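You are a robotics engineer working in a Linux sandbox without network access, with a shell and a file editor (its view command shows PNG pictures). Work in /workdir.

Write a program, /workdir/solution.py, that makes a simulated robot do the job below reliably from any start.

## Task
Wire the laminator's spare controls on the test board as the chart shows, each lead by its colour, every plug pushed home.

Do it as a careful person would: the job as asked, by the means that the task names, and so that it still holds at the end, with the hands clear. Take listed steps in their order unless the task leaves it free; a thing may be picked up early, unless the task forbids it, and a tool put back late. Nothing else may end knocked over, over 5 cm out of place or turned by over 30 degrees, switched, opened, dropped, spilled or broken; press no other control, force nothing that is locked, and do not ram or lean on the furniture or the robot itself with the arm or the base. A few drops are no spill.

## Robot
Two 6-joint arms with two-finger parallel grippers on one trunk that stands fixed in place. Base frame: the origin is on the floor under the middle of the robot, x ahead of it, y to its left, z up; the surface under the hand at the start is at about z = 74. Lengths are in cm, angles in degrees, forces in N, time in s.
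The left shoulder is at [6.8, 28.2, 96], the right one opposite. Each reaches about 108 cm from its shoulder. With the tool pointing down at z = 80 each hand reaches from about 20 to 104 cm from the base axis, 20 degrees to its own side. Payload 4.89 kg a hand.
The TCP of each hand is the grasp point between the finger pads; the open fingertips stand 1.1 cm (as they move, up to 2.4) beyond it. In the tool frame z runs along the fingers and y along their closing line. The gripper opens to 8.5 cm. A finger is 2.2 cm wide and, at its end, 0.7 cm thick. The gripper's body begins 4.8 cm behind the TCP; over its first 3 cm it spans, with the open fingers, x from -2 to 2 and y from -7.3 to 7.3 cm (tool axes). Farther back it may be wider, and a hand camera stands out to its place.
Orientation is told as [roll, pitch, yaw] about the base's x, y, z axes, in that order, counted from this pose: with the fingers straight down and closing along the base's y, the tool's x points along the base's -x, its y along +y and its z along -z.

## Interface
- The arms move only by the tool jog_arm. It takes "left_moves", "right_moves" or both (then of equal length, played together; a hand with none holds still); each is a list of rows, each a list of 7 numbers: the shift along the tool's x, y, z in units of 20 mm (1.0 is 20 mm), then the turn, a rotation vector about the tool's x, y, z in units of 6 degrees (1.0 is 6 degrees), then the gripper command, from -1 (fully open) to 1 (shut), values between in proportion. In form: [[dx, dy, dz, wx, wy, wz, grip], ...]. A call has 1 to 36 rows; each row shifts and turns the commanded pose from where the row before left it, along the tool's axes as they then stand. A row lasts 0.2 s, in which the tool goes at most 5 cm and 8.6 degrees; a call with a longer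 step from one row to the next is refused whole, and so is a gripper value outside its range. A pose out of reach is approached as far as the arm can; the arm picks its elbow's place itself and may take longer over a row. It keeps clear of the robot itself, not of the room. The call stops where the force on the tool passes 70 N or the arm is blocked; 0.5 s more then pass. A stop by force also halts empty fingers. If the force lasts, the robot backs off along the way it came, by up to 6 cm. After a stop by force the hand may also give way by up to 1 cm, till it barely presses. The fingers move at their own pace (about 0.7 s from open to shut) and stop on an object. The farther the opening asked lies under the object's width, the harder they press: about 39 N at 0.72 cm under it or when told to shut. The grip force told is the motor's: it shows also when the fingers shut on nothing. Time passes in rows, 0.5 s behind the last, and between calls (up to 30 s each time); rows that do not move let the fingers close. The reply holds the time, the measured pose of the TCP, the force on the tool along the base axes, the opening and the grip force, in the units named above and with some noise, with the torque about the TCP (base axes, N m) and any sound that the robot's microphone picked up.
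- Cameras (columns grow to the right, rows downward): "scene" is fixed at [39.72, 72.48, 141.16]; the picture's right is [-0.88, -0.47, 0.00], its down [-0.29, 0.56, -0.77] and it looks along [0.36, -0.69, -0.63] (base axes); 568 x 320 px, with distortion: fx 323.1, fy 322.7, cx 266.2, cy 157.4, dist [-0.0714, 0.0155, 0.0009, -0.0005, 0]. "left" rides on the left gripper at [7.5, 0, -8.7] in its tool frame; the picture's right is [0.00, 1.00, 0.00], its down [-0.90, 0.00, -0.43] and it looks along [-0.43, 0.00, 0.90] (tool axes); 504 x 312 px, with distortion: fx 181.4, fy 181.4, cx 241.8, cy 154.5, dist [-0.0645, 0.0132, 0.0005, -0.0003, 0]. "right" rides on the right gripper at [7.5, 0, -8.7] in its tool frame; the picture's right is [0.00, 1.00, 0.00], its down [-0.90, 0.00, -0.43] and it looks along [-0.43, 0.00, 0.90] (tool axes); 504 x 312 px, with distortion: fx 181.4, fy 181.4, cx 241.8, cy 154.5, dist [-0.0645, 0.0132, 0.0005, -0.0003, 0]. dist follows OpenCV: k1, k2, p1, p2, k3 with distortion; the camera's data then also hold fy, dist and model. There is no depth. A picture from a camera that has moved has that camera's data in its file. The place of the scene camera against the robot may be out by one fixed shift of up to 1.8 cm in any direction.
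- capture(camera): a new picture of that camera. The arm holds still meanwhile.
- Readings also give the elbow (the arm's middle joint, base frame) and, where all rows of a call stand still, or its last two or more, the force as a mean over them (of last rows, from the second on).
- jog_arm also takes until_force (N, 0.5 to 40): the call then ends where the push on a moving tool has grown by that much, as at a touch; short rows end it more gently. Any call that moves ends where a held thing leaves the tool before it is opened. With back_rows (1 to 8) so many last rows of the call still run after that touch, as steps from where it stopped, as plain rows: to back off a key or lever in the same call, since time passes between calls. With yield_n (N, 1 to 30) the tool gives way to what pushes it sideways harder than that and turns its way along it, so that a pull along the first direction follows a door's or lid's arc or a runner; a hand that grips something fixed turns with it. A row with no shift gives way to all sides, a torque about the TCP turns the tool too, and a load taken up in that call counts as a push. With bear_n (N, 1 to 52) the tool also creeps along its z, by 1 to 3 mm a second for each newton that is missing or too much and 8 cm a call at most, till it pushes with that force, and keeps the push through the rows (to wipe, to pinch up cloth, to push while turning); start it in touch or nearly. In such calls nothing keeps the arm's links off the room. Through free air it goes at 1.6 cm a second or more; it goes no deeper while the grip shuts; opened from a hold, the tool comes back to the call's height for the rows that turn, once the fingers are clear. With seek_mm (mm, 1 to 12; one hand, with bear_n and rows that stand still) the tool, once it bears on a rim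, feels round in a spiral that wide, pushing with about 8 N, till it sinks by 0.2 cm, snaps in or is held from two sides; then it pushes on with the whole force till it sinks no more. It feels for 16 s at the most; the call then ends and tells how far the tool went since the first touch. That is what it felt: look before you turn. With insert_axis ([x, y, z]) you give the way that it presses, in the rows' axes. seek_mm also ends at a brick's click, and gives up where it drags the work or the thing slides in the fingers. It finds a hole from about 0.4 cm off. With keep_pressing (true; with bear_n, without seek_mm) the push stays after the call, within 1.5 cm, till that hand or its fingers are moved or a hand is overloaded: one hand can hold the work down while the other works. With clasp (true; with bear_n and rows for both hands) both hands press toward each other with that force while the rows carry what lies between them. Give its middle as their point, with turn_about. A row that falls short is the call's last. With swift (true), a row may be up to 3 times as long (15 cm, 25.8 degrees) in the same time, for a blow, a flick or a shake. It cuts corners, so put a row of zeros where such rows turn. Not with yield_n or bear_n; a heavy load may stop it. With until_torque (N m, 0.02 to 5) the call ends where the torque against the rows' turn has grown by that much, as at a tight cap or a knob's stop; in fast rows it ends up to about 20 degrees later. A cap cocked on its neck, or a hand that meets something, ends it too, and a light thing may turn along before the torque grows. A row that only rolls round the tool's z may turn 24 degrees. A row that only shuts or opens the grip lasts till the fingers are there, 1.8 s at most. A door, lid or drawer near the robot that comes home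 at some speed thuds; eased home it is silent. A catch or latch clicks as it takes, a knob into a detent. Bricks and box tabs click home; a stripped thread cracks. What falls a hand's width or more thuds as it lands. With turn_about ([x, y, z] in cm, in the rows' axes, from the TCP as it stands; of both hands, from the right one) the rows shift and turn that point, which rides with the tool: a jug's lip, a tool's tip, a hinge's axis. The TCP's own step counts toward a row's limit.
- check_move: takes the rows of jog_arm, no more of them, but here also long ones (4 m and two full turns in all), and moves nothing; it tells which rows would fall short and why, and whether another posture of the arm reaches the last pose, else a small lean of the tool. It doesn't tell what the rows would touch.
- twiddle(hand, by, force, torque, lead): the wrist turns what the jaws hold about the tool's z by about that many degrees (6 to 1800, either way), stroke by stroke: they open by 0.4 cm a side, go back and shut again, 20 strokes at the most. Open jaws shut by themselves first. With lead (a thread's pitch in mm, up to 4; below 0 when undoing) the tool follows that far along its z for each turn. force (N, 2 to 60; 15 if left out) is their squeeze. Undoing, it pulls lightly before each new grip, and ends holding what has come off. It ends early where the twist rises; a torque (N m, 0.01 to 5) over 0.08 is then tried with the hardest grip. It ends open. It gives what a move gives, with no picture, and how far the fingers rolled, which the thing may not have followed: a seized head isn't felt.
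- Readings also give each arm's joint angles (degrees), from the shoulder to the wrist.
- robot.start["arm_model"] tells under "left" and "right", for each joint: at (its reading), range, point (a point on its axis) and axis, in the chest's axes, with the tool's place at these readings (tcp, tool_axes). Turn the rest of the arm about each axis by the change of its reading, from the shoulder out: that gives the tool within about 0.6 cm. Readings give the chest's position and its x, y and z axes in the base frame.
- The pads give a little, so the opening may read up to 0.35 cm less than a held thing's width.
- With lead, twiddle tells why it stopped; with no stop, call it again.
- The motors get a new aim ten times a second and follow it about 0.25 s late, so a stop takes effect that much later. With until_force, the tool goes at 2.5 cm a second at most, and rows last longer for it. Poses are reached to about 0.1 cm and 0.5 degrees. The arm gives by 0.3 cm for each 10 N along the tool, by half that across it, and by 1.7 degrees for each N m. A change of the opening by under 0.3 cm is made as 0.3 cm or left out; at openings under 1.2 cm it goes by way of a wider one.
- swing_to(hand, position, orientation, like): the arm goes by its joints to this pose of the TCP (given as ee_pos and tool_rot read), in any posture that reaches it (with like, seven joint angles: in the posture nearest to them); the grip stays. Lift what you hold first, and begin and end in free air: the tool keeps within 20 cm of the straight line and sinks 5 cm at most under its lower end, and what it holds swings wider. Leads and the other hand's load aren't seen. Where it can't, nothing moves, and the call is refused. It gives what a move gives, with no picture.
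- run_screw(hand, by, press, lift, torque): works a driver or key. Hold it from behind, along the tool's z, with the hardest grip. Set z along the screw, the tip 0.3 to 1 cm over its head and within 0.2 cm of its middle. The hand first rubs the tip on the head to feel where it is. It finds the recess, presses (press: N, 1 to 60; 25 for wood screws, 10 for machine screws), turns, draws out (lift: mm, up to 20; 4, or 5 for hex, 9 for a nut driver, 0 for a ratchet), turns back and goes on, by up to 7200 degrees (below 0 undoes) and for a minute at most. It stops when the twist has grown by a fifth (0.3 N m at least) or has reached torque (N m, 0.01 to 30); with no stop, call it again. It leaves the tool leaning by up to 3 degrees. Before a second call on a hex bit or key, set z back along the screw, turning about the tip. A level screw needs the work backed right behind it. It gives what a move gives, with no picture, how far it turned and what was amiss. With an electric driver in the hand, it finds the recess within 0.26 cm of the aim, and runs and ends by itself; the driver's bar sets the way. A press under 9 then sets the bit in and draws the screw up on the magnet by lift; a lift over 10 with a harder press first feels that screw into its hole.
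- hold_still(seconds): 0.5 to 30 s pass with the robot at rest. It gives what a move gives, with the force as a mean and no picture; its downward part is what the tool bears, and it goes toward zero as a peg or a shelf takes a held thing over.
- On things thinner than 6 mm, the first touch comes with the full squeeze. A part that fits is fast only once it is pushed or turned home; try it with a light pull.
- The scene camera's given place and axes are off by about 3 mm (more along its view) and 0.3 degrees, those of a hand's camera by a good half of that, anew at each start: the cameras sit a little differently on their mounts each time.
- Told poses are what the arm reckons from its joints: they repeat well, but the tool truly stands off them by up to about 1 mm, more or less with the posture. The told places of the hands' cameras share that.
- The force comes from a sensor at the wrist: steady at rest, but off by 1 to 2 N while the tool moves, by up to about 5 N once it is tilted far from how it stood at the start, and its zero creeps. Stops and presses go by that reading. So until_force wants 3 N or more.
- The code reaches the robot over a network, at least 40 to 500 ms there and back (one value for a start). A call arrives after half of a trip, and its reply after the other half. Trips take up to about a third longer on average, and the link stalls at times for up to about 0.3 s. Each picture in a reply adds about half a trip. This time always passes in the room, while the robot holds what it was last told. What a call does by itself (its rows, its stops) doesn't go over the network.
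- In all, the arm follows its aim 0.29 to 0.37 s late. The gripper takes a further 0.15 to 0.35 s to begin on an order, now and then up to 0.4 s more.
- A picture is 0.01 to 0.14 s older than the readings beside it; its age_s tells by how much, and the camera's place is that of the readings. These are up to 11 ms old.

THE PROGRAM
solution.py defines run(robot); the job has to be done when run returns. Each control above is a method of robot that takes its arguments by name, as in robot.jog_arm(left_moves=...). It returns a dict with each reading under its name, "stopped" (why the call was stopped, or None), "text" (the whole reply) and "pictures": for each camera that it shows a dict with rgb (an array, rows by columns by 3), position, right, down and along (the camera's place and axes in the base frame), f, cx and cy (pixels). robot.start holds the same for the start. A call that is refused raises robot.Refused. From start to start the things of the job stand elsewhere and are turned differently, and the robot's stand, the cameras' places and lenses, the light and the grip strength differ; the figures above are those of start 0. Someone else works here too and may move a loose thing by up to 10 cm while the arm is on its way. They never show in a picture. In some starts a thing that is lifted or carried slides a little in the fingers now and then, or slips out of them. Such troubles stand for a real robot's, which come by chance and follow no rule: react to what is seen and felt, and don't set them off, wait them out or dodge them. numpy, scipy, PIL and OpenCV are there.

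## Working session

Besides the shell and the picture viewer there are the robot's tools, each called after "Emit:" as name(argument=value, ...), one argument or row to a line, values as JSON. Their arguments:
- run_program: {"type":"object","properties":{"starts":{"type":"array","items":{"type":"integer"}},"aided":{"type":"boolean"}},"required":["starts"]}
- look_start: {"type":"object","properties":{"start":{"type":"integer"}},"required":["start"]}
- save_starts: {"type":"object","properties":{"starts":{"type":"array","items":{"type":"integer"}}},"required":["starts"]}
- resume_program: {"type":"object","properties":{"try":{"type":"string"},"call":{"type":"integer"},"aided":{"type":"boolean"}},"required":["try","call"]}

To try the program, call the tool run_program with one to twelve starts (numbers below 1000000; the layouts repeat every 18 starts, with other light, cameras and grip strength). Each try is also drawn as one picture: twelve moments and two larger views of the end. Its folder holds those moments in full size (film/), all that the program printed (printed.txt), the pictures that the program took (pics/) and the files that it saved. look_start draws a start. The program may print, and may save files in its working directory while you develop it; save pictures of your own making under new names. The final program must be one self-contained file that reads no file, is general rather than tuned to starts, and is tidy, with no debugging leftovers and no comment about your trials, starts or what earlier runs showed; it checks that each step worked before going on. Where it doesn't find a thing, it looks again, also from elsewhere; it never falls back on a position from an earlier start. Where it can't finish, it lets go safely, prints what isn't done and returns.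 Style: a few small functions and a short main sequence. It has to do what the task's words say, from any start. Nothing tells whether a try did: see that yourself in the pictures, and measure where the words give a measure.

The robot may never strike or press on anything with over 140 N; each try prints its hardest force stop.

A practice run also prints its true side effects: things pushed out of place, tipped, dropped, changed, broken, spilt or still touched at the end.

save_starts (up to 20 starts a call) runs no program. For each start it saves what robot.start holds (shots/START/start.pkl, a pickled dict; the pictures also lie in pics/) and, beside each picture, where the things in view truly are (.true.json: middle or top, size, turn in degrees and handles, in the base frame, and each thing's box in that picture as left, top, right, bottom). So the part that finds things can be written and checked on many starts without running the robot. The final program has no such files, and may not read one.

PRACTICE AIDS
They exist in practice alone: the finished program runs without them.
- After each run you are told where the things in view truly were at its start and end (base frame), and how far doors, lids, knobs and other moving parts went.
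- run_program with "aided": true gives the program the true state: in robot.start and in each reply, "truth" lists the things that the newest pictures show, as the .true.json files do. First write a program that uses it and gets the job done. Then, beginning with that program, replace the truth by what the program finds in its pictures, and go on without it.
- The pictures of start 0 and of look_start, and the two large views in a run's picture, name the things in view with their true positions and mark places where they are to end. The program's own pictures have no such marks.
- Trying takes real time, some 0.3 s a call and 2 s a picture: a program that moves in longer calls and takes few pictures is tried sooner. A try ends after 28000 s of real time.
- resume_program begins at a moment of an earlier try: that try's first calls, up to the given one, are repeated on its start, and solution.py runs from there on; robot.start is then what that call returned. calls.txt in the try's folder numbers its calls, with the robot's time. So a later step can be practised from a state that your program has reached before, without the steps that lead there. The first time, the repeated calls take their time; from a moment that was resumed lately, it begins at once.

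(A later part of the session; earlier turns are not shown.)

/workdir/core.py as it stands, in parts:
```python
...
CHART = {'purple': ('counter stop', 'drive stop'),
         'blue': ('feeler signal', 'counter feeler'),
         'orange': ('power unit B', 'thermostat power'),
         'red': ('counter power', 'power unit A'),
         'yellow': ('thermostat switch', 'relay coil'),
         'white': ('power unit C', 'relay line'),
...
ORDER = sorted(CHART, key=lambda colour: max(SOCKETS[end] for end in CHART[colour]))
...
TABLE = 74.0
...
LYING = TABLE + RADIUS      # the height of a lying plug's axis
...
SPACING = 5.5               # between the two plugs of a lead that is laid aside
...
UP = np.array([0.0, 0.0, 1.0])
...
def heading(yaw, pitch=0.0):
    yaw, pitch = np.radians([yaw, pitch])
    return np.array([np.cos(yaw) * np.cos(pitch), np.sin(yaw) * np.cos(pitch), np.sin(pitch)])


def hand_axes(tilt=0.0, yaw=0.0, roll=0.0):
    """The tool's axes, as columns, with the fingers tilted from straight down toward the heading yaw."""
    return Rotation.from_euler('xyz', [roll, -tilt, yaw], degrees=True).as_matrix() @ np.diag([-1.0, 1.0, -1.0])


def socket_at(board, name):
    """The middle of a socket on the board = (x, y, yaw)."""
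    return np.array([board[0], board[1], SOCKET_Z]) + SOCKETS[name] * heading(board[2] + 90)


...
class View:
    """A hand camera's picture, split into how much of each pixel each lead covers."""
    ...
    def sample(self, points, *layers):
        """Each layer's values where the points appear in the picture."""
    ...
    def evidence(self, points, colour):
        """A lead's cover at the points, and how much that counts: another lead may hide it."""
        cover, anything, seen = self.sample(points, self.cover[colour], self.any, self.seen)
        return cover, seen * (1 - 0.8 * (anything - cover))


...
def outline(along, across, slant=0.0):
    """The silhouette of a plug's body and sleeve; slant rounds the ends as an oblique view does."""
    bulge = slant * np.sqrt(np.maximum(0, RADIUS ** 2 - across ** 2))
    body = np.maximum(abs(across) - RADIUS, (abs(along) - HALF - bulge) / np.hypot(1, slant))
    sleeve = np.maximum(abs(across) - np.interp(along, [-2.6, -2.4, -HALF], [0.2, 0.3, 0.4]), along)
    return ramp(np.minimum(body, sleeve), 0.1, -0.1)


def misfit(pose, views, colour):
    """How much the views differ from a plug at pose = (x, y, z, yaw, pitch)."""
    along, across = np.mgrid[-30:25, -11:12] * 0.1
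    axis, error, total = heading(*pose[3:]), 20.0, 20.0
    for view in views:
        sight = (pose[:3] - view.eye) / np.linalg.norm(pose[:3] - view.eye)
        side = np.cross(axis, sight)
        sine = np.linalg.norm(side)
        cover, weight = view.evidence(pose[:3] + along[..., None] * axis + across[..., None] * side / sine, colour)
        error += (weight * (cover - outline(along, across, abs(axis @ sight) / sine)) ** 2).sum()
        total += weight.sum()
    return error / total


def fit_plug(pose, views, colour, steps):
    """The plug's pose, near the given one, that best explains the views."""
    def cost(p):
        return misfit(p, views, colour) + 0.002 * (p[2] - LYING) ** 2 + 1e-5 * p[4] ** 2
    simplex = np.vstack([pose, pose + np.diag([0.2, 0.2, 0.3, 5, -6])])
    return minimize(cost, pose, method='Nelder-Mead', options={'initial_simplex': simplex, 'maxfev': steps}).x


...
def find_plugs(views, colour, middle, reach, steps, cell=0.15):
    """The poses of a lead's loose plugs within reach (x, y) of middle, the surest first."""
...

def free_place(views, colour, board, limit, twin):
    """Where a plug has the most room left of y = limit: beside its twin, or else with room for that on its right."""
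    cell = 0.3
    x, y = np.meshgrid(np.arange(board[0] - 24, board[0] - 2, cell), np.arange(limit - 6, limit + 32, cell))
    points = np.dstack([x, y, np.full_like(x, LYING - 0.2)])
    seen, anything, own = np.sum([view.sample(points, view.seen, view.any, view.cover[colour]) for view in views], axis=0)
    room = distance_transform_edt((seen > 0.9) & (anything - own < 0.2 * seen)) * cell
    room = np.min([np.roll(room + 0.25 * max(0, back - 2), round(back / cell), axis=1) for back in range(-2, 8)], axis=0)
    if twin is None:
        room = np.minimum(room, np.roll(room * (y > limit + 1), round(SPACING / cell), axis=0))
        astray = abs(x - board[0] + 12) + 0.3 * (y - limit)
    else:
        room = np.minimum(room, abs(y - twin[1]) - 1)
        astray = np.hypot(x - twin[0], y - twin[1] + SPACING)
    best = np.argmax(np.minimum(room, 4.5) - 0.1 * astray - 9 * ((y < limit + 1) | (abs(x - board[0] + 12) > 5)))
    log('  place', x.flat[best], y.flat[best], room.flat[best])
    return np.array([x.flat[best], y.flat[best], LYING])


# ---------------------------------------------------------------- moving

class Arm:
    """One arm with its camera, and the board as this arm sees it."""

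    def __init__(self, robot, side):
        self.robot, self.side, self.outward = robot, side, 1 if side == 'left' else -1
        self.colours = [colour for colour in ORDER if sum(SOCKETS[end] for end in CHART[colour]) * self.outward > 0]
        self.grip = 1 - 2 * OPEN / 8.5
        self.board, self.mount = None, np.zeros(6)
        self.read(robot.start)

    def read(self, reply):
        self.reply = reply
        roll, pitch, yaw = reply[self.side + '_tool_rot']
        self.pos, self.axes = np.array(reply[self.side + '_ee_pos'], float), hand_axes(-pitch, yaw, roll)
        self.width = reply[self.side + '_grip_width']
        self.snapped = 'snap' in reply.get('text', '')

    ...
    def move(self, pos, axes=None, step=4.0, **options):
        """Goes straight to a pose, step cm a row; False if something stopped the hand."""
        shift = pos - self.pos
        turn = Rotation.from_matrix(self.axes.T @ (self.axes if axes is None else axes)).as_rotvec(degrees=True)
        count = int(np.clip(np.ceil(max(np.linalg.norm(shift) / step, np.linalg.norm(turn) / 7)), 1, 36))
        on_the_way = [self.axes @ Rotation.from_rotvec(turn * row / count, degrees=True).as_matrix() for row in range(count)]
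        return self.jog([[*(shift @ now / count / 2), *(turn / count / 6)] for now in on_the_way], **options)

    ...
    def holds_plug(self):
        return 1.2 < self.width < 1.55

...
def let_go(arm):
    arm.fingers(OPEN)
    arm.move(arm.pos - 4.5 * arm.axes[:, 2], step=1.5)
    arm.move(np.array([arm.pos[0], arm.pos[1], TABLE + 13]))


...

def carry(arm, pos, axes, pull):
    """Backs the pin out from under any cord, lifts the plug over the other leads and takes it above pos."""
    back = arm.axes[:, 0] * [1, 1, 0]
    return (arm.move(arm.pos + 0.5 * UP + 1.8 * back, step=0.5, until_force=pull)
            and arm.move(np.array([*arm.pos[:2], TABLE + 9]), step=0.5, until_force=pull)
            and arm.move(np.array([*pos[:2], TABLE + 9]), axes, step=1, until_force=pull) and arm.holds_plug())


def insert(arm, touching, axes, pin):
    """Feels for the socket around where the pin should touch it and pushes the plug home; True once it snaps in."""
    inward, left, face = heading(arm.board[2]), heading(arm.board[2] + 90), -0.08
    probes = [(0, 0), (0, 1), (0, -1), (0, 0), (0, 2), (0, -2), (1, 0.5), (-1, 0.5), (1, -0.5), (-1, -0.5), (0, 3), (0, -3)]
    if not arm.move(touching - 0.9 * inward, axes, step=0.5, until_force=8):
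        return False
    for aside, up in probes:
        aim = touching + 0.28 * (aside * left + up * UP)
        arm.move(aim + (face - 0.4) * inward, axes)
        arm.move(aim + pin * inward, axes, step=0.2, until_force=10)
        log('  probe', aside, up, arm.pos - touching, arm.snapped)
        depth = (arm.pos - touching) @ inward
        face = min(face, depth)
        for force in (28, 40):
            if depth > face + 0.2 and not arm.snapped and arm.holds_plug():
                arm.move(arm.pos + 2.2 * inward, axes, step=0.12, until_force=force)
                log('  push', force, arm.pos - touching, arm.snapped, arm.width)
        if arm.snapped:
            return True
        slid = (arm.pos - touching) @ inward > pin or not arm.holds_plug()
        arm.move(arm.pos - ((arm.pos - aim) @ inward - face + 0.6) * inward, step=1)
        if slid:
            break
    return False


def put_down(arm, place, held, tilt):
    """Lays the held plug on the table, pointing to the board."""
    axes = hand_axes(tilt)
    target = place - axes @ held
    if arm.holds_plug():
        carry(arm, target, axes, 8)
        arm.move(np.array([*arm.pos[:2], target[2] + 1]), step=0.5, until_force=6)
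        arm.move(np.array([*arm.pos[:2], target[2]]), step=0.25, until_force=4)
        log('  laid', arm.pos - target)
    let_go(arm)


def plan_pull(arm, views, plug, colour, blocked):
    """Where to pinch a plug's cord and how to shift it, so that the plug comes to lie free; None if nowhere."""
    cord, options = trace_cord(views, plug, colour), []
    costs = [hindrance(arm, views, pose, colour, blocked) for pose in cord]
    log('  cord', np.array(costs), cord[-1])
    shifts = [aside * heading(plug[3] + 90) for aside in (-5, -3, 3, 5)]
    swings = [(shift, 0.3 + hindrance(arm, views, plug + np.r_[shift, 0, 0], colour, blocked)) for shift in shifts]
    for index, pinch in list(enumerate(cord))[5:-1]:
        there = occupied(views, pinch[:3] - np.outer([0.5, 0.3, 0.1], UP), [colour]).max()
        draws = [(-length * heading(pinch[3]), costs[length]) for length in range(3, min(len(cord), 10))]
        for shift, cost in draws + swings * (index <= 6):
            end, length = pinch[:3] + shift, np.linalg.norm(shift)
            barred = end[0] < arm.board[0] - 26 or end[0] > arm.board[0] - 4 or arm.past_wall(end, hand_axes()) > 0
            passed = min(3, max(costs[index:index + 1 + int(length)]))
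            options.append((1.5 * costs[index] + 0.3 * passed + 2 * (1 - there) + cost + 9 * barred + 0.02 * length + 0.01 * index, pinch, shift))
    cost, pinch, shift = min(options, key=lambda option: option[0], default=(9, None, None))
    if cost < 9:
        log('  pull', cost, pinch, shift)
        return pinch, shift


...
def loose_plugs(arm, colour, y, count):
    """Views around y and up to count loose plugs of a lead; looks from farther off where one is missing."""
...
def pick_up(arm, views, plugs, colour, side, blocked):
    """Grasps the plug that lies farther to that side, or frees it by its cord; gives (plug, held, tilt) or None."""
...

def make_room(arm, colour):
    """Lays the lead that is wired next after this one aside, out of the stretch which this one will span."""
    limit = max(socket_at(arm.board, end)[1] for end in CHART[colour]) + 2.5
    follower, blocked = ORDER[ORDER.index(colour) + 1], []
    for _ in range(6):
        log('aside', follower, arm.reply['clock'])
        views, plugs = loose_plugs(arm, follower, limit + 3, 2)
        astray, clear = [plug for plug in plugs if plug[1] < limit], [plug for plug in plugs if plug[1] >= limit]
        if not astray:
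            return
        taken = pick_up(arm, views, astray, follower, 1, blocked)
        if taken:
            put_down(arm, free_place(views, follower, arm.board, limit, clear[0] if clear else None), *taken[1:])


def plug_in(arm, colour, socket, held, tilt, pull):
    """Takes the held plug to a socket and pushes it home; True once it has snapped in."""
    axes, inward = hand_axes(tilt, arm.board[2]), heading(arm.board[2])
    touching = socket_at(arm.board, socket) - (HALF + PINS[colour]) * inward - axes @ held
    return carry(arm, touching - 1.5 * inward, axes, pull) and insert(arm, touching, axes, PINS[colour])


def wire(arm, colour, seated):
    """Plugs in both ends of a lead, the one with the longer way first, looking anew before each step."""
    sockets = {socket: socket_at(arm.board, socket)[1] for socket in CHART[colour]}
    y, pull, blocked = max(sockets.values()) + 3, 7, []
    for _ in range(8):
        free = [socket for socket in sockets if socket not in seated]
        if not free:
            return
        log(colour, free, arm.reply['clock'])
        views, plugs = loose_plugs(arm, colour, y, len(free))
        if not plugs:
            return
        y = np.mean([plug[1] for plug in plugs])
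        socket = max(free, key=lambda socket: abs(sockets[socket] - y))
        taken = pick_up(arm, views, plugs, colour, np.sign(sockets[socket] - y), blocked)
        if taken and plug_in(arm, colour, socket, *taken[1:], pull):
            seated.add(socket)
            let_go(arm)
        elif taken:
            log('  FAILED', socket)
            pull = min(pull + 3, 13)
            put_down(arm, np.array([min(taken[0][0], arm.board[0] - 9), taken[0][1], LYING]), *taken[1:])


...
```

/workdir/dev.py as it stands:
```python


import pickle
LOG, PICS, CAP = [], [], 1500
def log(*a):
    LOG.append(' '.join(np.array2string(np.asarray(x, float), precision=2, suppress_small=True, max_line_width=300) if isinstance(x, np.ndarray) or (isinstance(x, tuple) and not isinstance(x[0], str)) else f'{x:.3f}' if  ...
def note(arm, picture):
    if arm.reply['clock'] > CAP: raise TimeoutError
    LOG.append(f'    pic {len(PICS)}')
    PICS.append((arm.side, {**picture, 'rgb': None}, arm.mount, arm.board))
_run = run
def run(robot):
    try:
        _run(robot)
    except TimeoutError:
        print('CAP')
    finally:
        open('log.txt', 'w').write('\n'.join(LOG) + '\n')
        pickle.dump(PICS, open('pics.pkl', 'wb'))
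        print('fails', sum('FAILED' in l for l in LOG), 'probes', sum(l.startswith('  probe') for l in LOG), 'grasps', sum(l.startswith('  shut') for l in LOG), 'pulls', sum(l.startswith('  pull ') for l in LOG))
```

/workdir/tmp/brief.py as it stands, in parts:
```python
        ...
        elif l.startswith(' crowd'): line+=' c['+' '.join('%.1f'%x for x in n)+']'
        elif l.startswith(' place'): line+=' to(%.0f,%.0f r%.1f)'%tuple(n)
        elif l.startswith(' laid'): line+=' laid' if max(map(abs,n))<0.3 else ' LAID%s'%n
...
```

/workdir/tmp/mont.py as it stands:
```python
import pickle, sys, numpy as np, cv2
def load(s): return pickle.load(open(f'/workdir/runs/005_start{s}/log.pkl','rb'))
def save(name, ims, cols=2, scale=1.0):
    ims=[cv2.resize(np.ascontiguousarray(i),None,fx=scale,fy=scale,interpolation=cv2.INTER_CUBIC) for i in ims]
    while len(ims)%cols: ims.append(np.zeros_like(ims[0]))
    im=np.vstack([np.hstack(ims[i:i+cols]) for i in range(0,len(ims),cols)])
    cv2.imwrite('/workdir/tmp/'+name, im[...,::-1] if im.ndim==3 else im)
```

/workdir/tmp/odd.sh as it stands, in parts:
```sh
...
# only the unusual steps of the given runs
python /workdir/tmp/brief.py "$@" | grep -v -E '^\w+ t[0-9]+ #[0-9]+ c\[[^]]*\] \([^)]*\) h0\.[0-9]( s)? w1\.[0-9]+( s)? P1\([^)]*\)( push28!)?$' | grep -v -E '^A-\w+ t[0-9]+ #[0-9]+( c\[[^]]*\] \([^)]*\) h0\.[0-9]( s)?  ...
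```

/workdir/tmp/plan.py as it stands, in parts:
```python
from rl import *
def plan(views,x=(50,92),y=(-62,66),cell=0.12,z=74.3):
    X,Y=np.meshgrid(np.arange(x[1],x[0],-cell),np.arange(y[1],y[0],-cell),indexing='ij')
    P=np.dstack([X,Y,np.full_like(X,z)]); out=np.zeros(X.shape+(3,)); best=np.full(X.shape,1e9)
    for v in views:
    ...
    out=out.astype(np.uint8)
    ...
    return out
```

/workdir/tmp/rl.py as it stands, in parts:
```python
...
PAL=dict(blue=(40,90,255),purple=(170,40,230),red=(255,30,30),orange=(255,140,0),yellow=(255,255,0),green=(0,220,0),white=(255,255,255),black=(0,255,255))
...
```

View /workdir/tmp/a.png

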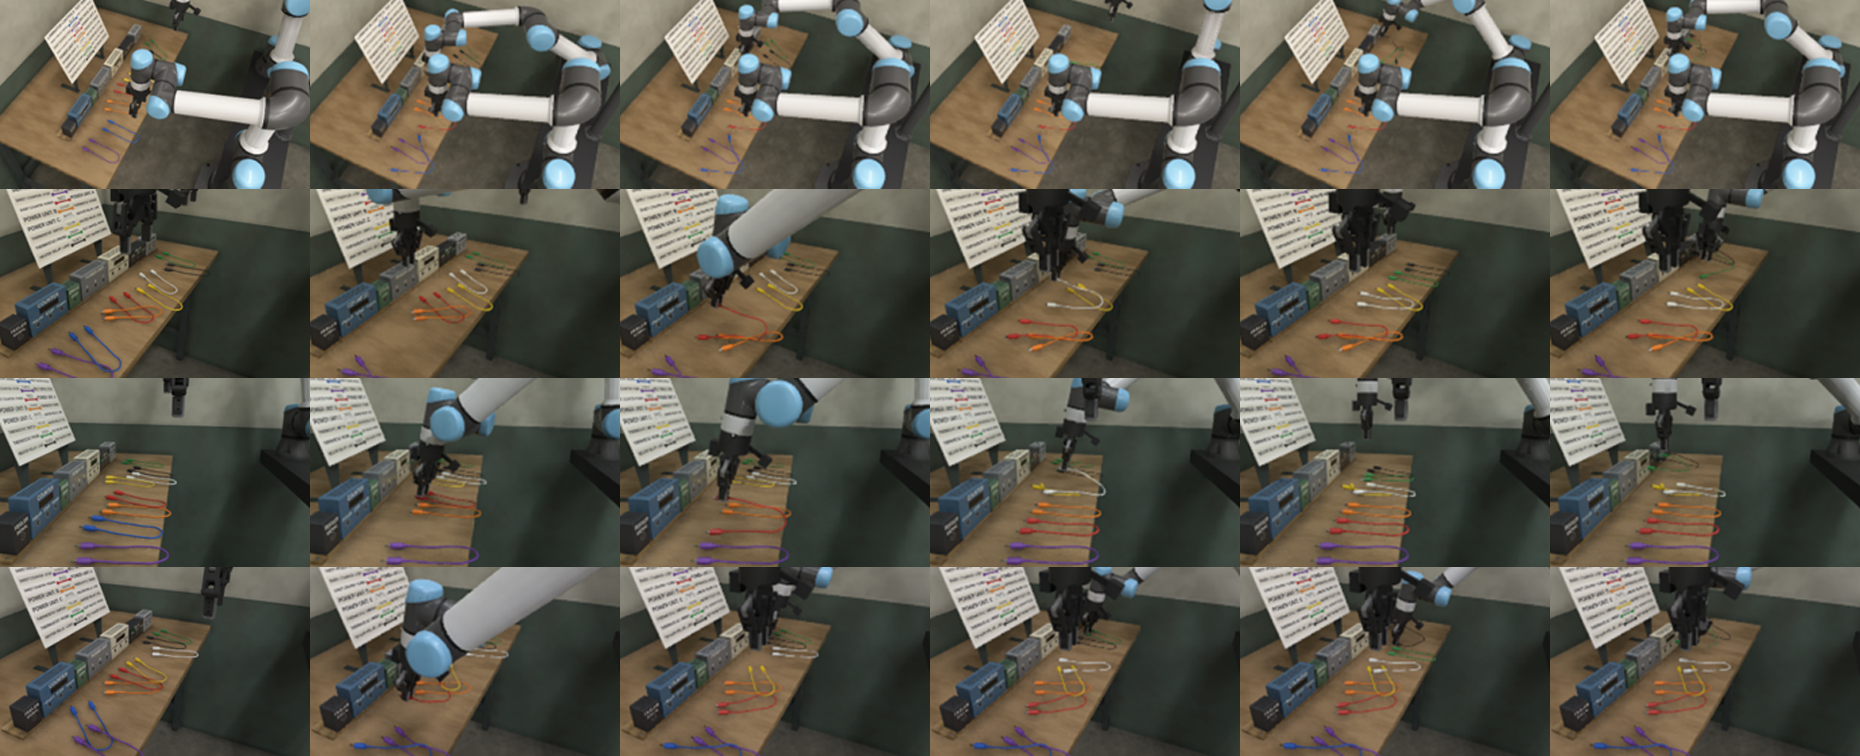

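```bash
cd /workdir && cp core.py tmp/core_v3.py && python - <<'E'
s=open('core.py').read()
old=s[s.index("def misfit(pose"):s.index("def fit_plug(")]
new='''def misfit(pose, views, colour):
    """How much the views differ from a plug at pose = (x, y, z, yaw, pitch); its twin may lie against one side."""
    along, across = np.mgrid[-30:25, -11:12] * 0.1
    axis, missing, spare, total = heading(*pose[3:]), 20.0, 0.0, 20.0
    for view in views:
        sight = (pose[:3] - view.eye) / np.linalg.norm(pose[:3] - view.eye)
        side = np.cross(axis, sight)
        sine = np.linalg.norm(side)
        cover, weight = view.evidence(pose[:3] + along[..., None] * axis + across[..., None] * side / sine, colour)
        error = cover - outline(along, across, abs(axis @ sight) / sine)
        missing += (weight * np.minimum(error, 0) ** 2).sum()
        spare += weight * np.maximum(error, 0) ** 2
        total += weight.sum()
    lesser, greater = sorted([spare[across < -0.45].sum(), spare[across > 0.45].sum()])
    return (missing + spare.sum() - 0.7 * (greater - lesser)) / total


'''
s=s.replace(old,new)
old=s[s.index("def free_place("):s.index("# ---------------------------------------------------------------- moving")]
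new='''def free_place(views, colour, board, limit, twin):
    """The pose for a lead's left plug, or for its right one beside the twin, with the most room left of y = limit.

    The plugs need bare table; the cord has to keep off the leads that are wired before it.
    """
    cell, corner = 0.3, np.array([board[0] - 38, limit - 20])
    points = np.dstack([*(np.mgrid[:124, :200] * cell + corner[:, None, None]), np.full((124, 200), LYING - 0.3)])
    seen, *covers = np.sum([view.sample(points, view.seen, *[view.cover[other] for other in ORDER]) for view in views], axis=0)
    lying, rank = np.array(covers) > 0.2 * seen + 0.05, ORDER.index(colour)
    earlier, later = lying[:rank].any(0), lying[rank + 1:].any(0)
    x, y, yaw = np.meshgrid(board[0] - np.arange(8, 16.1, 0.5), limit + np.arange(4, 26, 0.5), np.radians(np.arange(-30, 31, 10)))

    def spot(forth, aside):
        return np.array([x + forth * np.cos(yaw) - aside * np.sin(yaw), y + forth * np.sin(yaw) + aside * np.cos(yaw)])

    def room(taken, forths, enough):
        distance = np.minimum(distance_transform_edt(~taken) * cell, enough)
        return np.min([map_coordinates(distance, ((spot(forth, aside).T - corner) / cell).T, order=1, mode='nearest')
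                       for forth in forths for aside in (-SPACING / 2, SPACING / 2)], axis=0)
    ahead = points[..., 1][lying[rank - 1] & (points[..., 0] > board[0] - 20)]
    score = (room(earlier | later | (seen < 0.9), range(-2, 3), 3) + room(earlier, range(-16, 3), 3) + 0.2 * room(later, range(-16, -2), 2)
             - 2 * (y < np.median(np.r_[ahead, limit])) - 0.6 * abs(yaw) - 0.06 * abs(x - board[0] + 12) - 0.03 * (y - limit))
    if twin is not None:
        score -= 0.6 * np.linalg.norm(spot(0, SPACING / 2).T - twin[:2], axis=-1).T
    best = np.unravel_index(score.argmax(), score.shape)
    place = np.r_[spot(0, SPACING / 2 if twin is None else -SPACING / 2)[:, *best], LYING, np.degrees(yaw[best]), 0]
    log('  place', place[0], place[1], place[3], score[best])
    return place


'''
s=s.replace(old,new)
old=s[s.index("def carry(arm"):s.index("def insert(arm")]
new='''def carry(arm, pos, axes, pull, height=9.0, tail_up=0.0):
    """Backs the pin out from under any cord, lifts the plug over the other leads and takes it above pos."""
    back, nod = arm.axes[:, 0] * [1, 1, 0], Rotation.from_euler('y', tail_up, degrees=True).as_matrix()
    return (arm.move(arm.pos + 0.5 * UP + 1.8 * back, step=0.5, until_force=pull)
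            and arm.move(np.array([*arm.pos[:2], TABLE + height]), arm.axes @ nod, step=0.5, until_force=pull)
            and arm.move(np.array([*pos[:2], TABLE + height]), axes @ nod, step=1, until_force=pull) and arm.holds_plug())


'''
s=s.replace(old,new)
old=s[s.index("def put_down(arm"):s.index("def plan_pull(arm")]
new='''def put_down(arm, place, held, tilt):
    """Lays the held plug on the table, with its cord lifted clear of the other leads on the way."""
    axes = hand_axes(tilt, place[3])
    target = place[:3] - axes @ held
    if arm.holds_plug():
        carry(arm, target, axes, 8, height=17, tail_up=25)
        arm.move(np.array([*arm.pos[:2], target[2] + 1]), axes, step=0.5, until_force=7)
        arm.move(np.array([*arm.pos[:2], target[2]]), step=0.25, until_force=4)
        log('  laid', arm.pos - target)
    let_go(arm)


'''
s=s.replace(old,new)
old=s[s.index("def make_room(arm"):s.index("def plug_in(arm")]
new='''def make_room(arm, colour):
    """Lays the lead that is wired next after this one aside, out of the stretch which this one will span."""
    limit = max(socket_at(arm.board, end)[1] for end in CHART[colour]) + 2
    follower, halfway, blocked = ORDER[ORDER.index(colour) + 1], False, []
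    for _ in range(7):
        log('aside', follower, arm.reply['clock'])
        views, plugs = loose_plugs(arm, follower, limit + 3, 2)
        if not halfway and all(plug[1] > limit for plug in plugs):
            return
        plugs.sort(key=lambda plug: plug[1])
        twin = plugs.pop() if halfway and plugs else None
        taken = plugs and pick_up(arm, views, plugs, follower, 1, blocked)
        if taken:
            put_down(arm, free_place(views, follower, arm.board, limit, twin), *taken[1:])
            halfway = not halfway


'''
s=s.replace(old,new)
s=s.replace("taken[0][1], LYING]), *taken[1:])","taken[0][1], LYING, 0, 0]), *taken[1:])")
open('core.py','w').write(s)
b=open('tmp/brief.py').read().replace("' to(%.0f,%.0f r%.1f)'","' to(%.0f,%.0f y%.0f r%.1f)'")
open('tmp/brief.py','w').write(b)
E
python - <<'E'
import sys; sys.path.insert(0,'/workdir')
import core, numpy as np
from scipy.spatial.transform import Rotation
print(np.round(core.hand_axes(12,30)@Rotation.from_euler('y',25,degrees=True).as_matrix()-core.hand_axes(-13,30),3))
import pickle
d=pickle.load(open('/workdir/runs/005_start12/log.pkl','rb')); print(type(d), len(d), d[0].keys() if isinstance(d[0],dict) else [type(x) for x in d[0]])
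E
ls -la runs/005_start12
```

```text
[[ 0.  0.  0.]
 [-0. -0.  0.]
 [-0.  0.  0.]]
<class 'list'> 32 [<class 'str'>, <class 'str'>, <class 'dict'>, <class 'list'>]
total 16320
drwxr-xr-x  2 agent agent     4096 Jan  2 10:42 .
drwxr-xr-x 44 agent agent     4096 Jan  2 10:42 ..
-rw-r--r--  1 agent agent     1015 Jan  1  1970 calls.txt
-rw-r--r--  1 agent agent  1482974 Jan  1  1970 film.png
-rw-r--r--  1 agent agent 15196619 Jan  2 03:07 log.pkl
-rw-r--r--  1 agent agent     3236 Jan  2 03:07 printed.txt
-rw-r--r--  1 agent agent     4233 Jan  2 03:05 solution.py
```

```bash
cd /workdir/tmp && cat > t10.py <<'E'
from plan import *
from mont import load
import core
ims=[]
for s in (12,9,10,5,1,2):
    d=load(s)
    if s==12: print([(a,b,np.round(p['position']).astype(int).tolist()) for a,b,p,t in d][:32])
    break
E
python t10.py | cut -c1-1800
```

```text
[('board', 'right', [63, -30, 92]), ('board', 'right', [63, -12, 92]), ('survey', 'right', [70, -10, 100]), ('survey', 'right', [74, -24, 100]), ('survey', 'right', [70, -38, 100]), ('board', 'left', [62, 30, 93]), ('board', 'left', [62, 12, 93]), ('survey', 'left', [69, 10, 100]), ('survey', 'left', [73, 24, 100]), ('survey', 'left', [69, 38, 100]), ('watch', 'right', [68, -19, 91]), ('x', 'left', [69, 38, 100]), ('hover', 'left', [66, 46, 88]), ('hover', 'left', [65, 42, 88]), ('half', 'right', [68, -19, 91]), ('half', 'left', [67, 38, 99]), ('top', 'right', [68, -19, 91]), ('top', 'left', [69, 30, 120]), ('top2', 'right', [68, -19, 91]), ('top2', 'left', [69, 30, 120]), ('top3', 'right', [68, -19, 91]), ('top3', 'left', [69, 30, 120]), ('over', 'right', [68, -19, 91]), ('over', 'left', [73, 20, 120]), ('touch', 'right', [68, -19, 91]), ('touch', 'left', [71, 20, 114]), ('lay', 'right', [68, -19, 91]), ('lay', 'left',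 [61, 23, 102]), ('lay2', 'right', [68, -19, 91]), ('lay2', 'left', [63, 30, 93]), ('near', 'right', [68, -19, 91]), ('near', 'left', [72, 30, 87])]
```

```bash
cd /workdir/tmp && cat > t10.py <<'E'
from plan import *
from mont import load
import core
ims=[]
for s in (12,9,10,5,1,2):
    d=load(s); mount=np.zeros(6); b=np.array([87,1,0.])
    V=[View(p,mount,87) for a,side,p,t in d if a=='survey' and side=='left']; W=[View(p,mount,87) for a,side,p,t in d if a=='survey' and side=='right']
    im=plan(V+W,y=(-50,64),cell=0.18)
    for c,v,lim in (('blue',V,32.5),('red',V,10),('white',W+V[:1],-5.8),('green',W,-26.6)):
        t=time.time(); p=free_place(v,c,b,lim,None); q=free_place(v,c,b,lim,p); t=time.time()-t
        for a in (p,q):
            e=a[:3]-16*heading(a[3]); f=lambda a:(int((64-a[1])/0.18),int((92-a[0])/0.18))
            cv2.circle(im,f(a),4,PAL[c],1); cv2.line(im,f(a),f(e),PAL[c],1)
    print(s,round(t,2),[(c[:3],[round(misfit(p,v,c),3) for p in find_plugs(v,c,(71,y),(16,40),80)]) for c,v,y in (('blue',V,30),('red',V,10),('orange',V,10),('yellow',W,0),('white',W,-10),('black',W,-20),('green',W,-20))])
    ims.append(im[:200])
save('a.png',ims,2,1.2)
E
python t10.py | sed 's/np.float64//g'
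```

```text
12 0.11 [('blu', [(0.013), (0.015)]), ('red', [(0.012), (0.017)]), ('ora', [(0.024), (0.03)]), ('yel', [(0.017), (0.019)]), ('whi', [(0.032), (0.051)]), ('bla', [(0.032), (0.036)]), ('gre', [(0.012), (0.014)])]
9 0.11 [('blu', [(0.013), (0.013)]), ('red', [(0.011), (0.013)]), ('ora', [(0.026), (0.032)]), ('yel', [(0.017), (0.019)]), ('whi', [(0.022), (0.03)]), ('bla', [(0.032), (0.034)]), ('gre', [(0.013), (0.015)])]
10 0.11 [('blu', [(0.015), (0.015)]), ('red', [(0.016), (0.03)]), ('ora', [(0.027), (0.029)]), ('yel', [(0.019), (0.021)]), ('whi', [(0.049), (0.065)]), ('bla', [(0.031), (0.041)]), ('gre', [(0.011), (0.016)])]
5 0.11 [('blu', [(0.011), (0.011), (0.072)]), ('red', [(0.011), (0.012)]), ('ora', [(0.02), (0.026)]), ('yel', [(0.018), (0.02)]), ('whi', [(0.035), (0.045)]), ('bla', [(0.04), (0.047)]), ('gre', [(0.011), (0.012)])]
1 0.11 [('blu', [(0.013), (0.013)]), ('red', [(0.011), (0.013)]), ('ora', [(0.026), (0.027)]), ('yel', [(0.021), (0.022)]), ('whi', [(0.033), (0.041)]), ('bla', [(0.05), (0.059)]), ('gre', [(0.012), (0.012)])]
2 0.11 [('blu', [(0.013), (0.014)]), ('red', [(0.012), (0.016)]), ('ora', [(0.022), (0.026), (0.083)]), ('yel', [(0.019), (0.019)]), ('whi', [(0.055), (0.069)]), ('bla', [(0.039), (0.04)]), ('gre', [(0.014), (0.015)])]
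```

View /workdir/tmp/a.png

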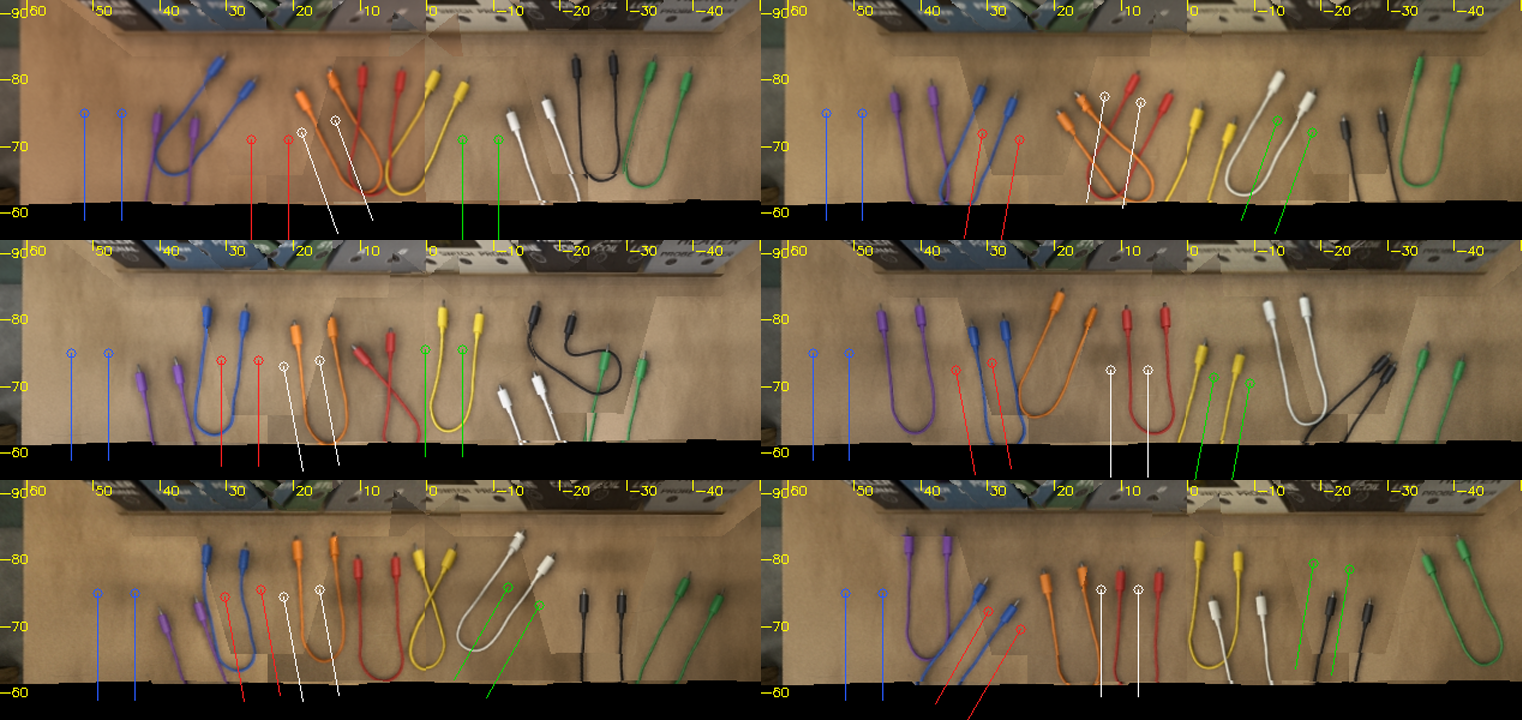

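```bash
cd /workdir && sed -i 's/\[\], \[\], 1500/[], [], 1750/' dev.py && cat core.py dev.py > solution.py; python -c "import solution"
```

```text
(no output)
```

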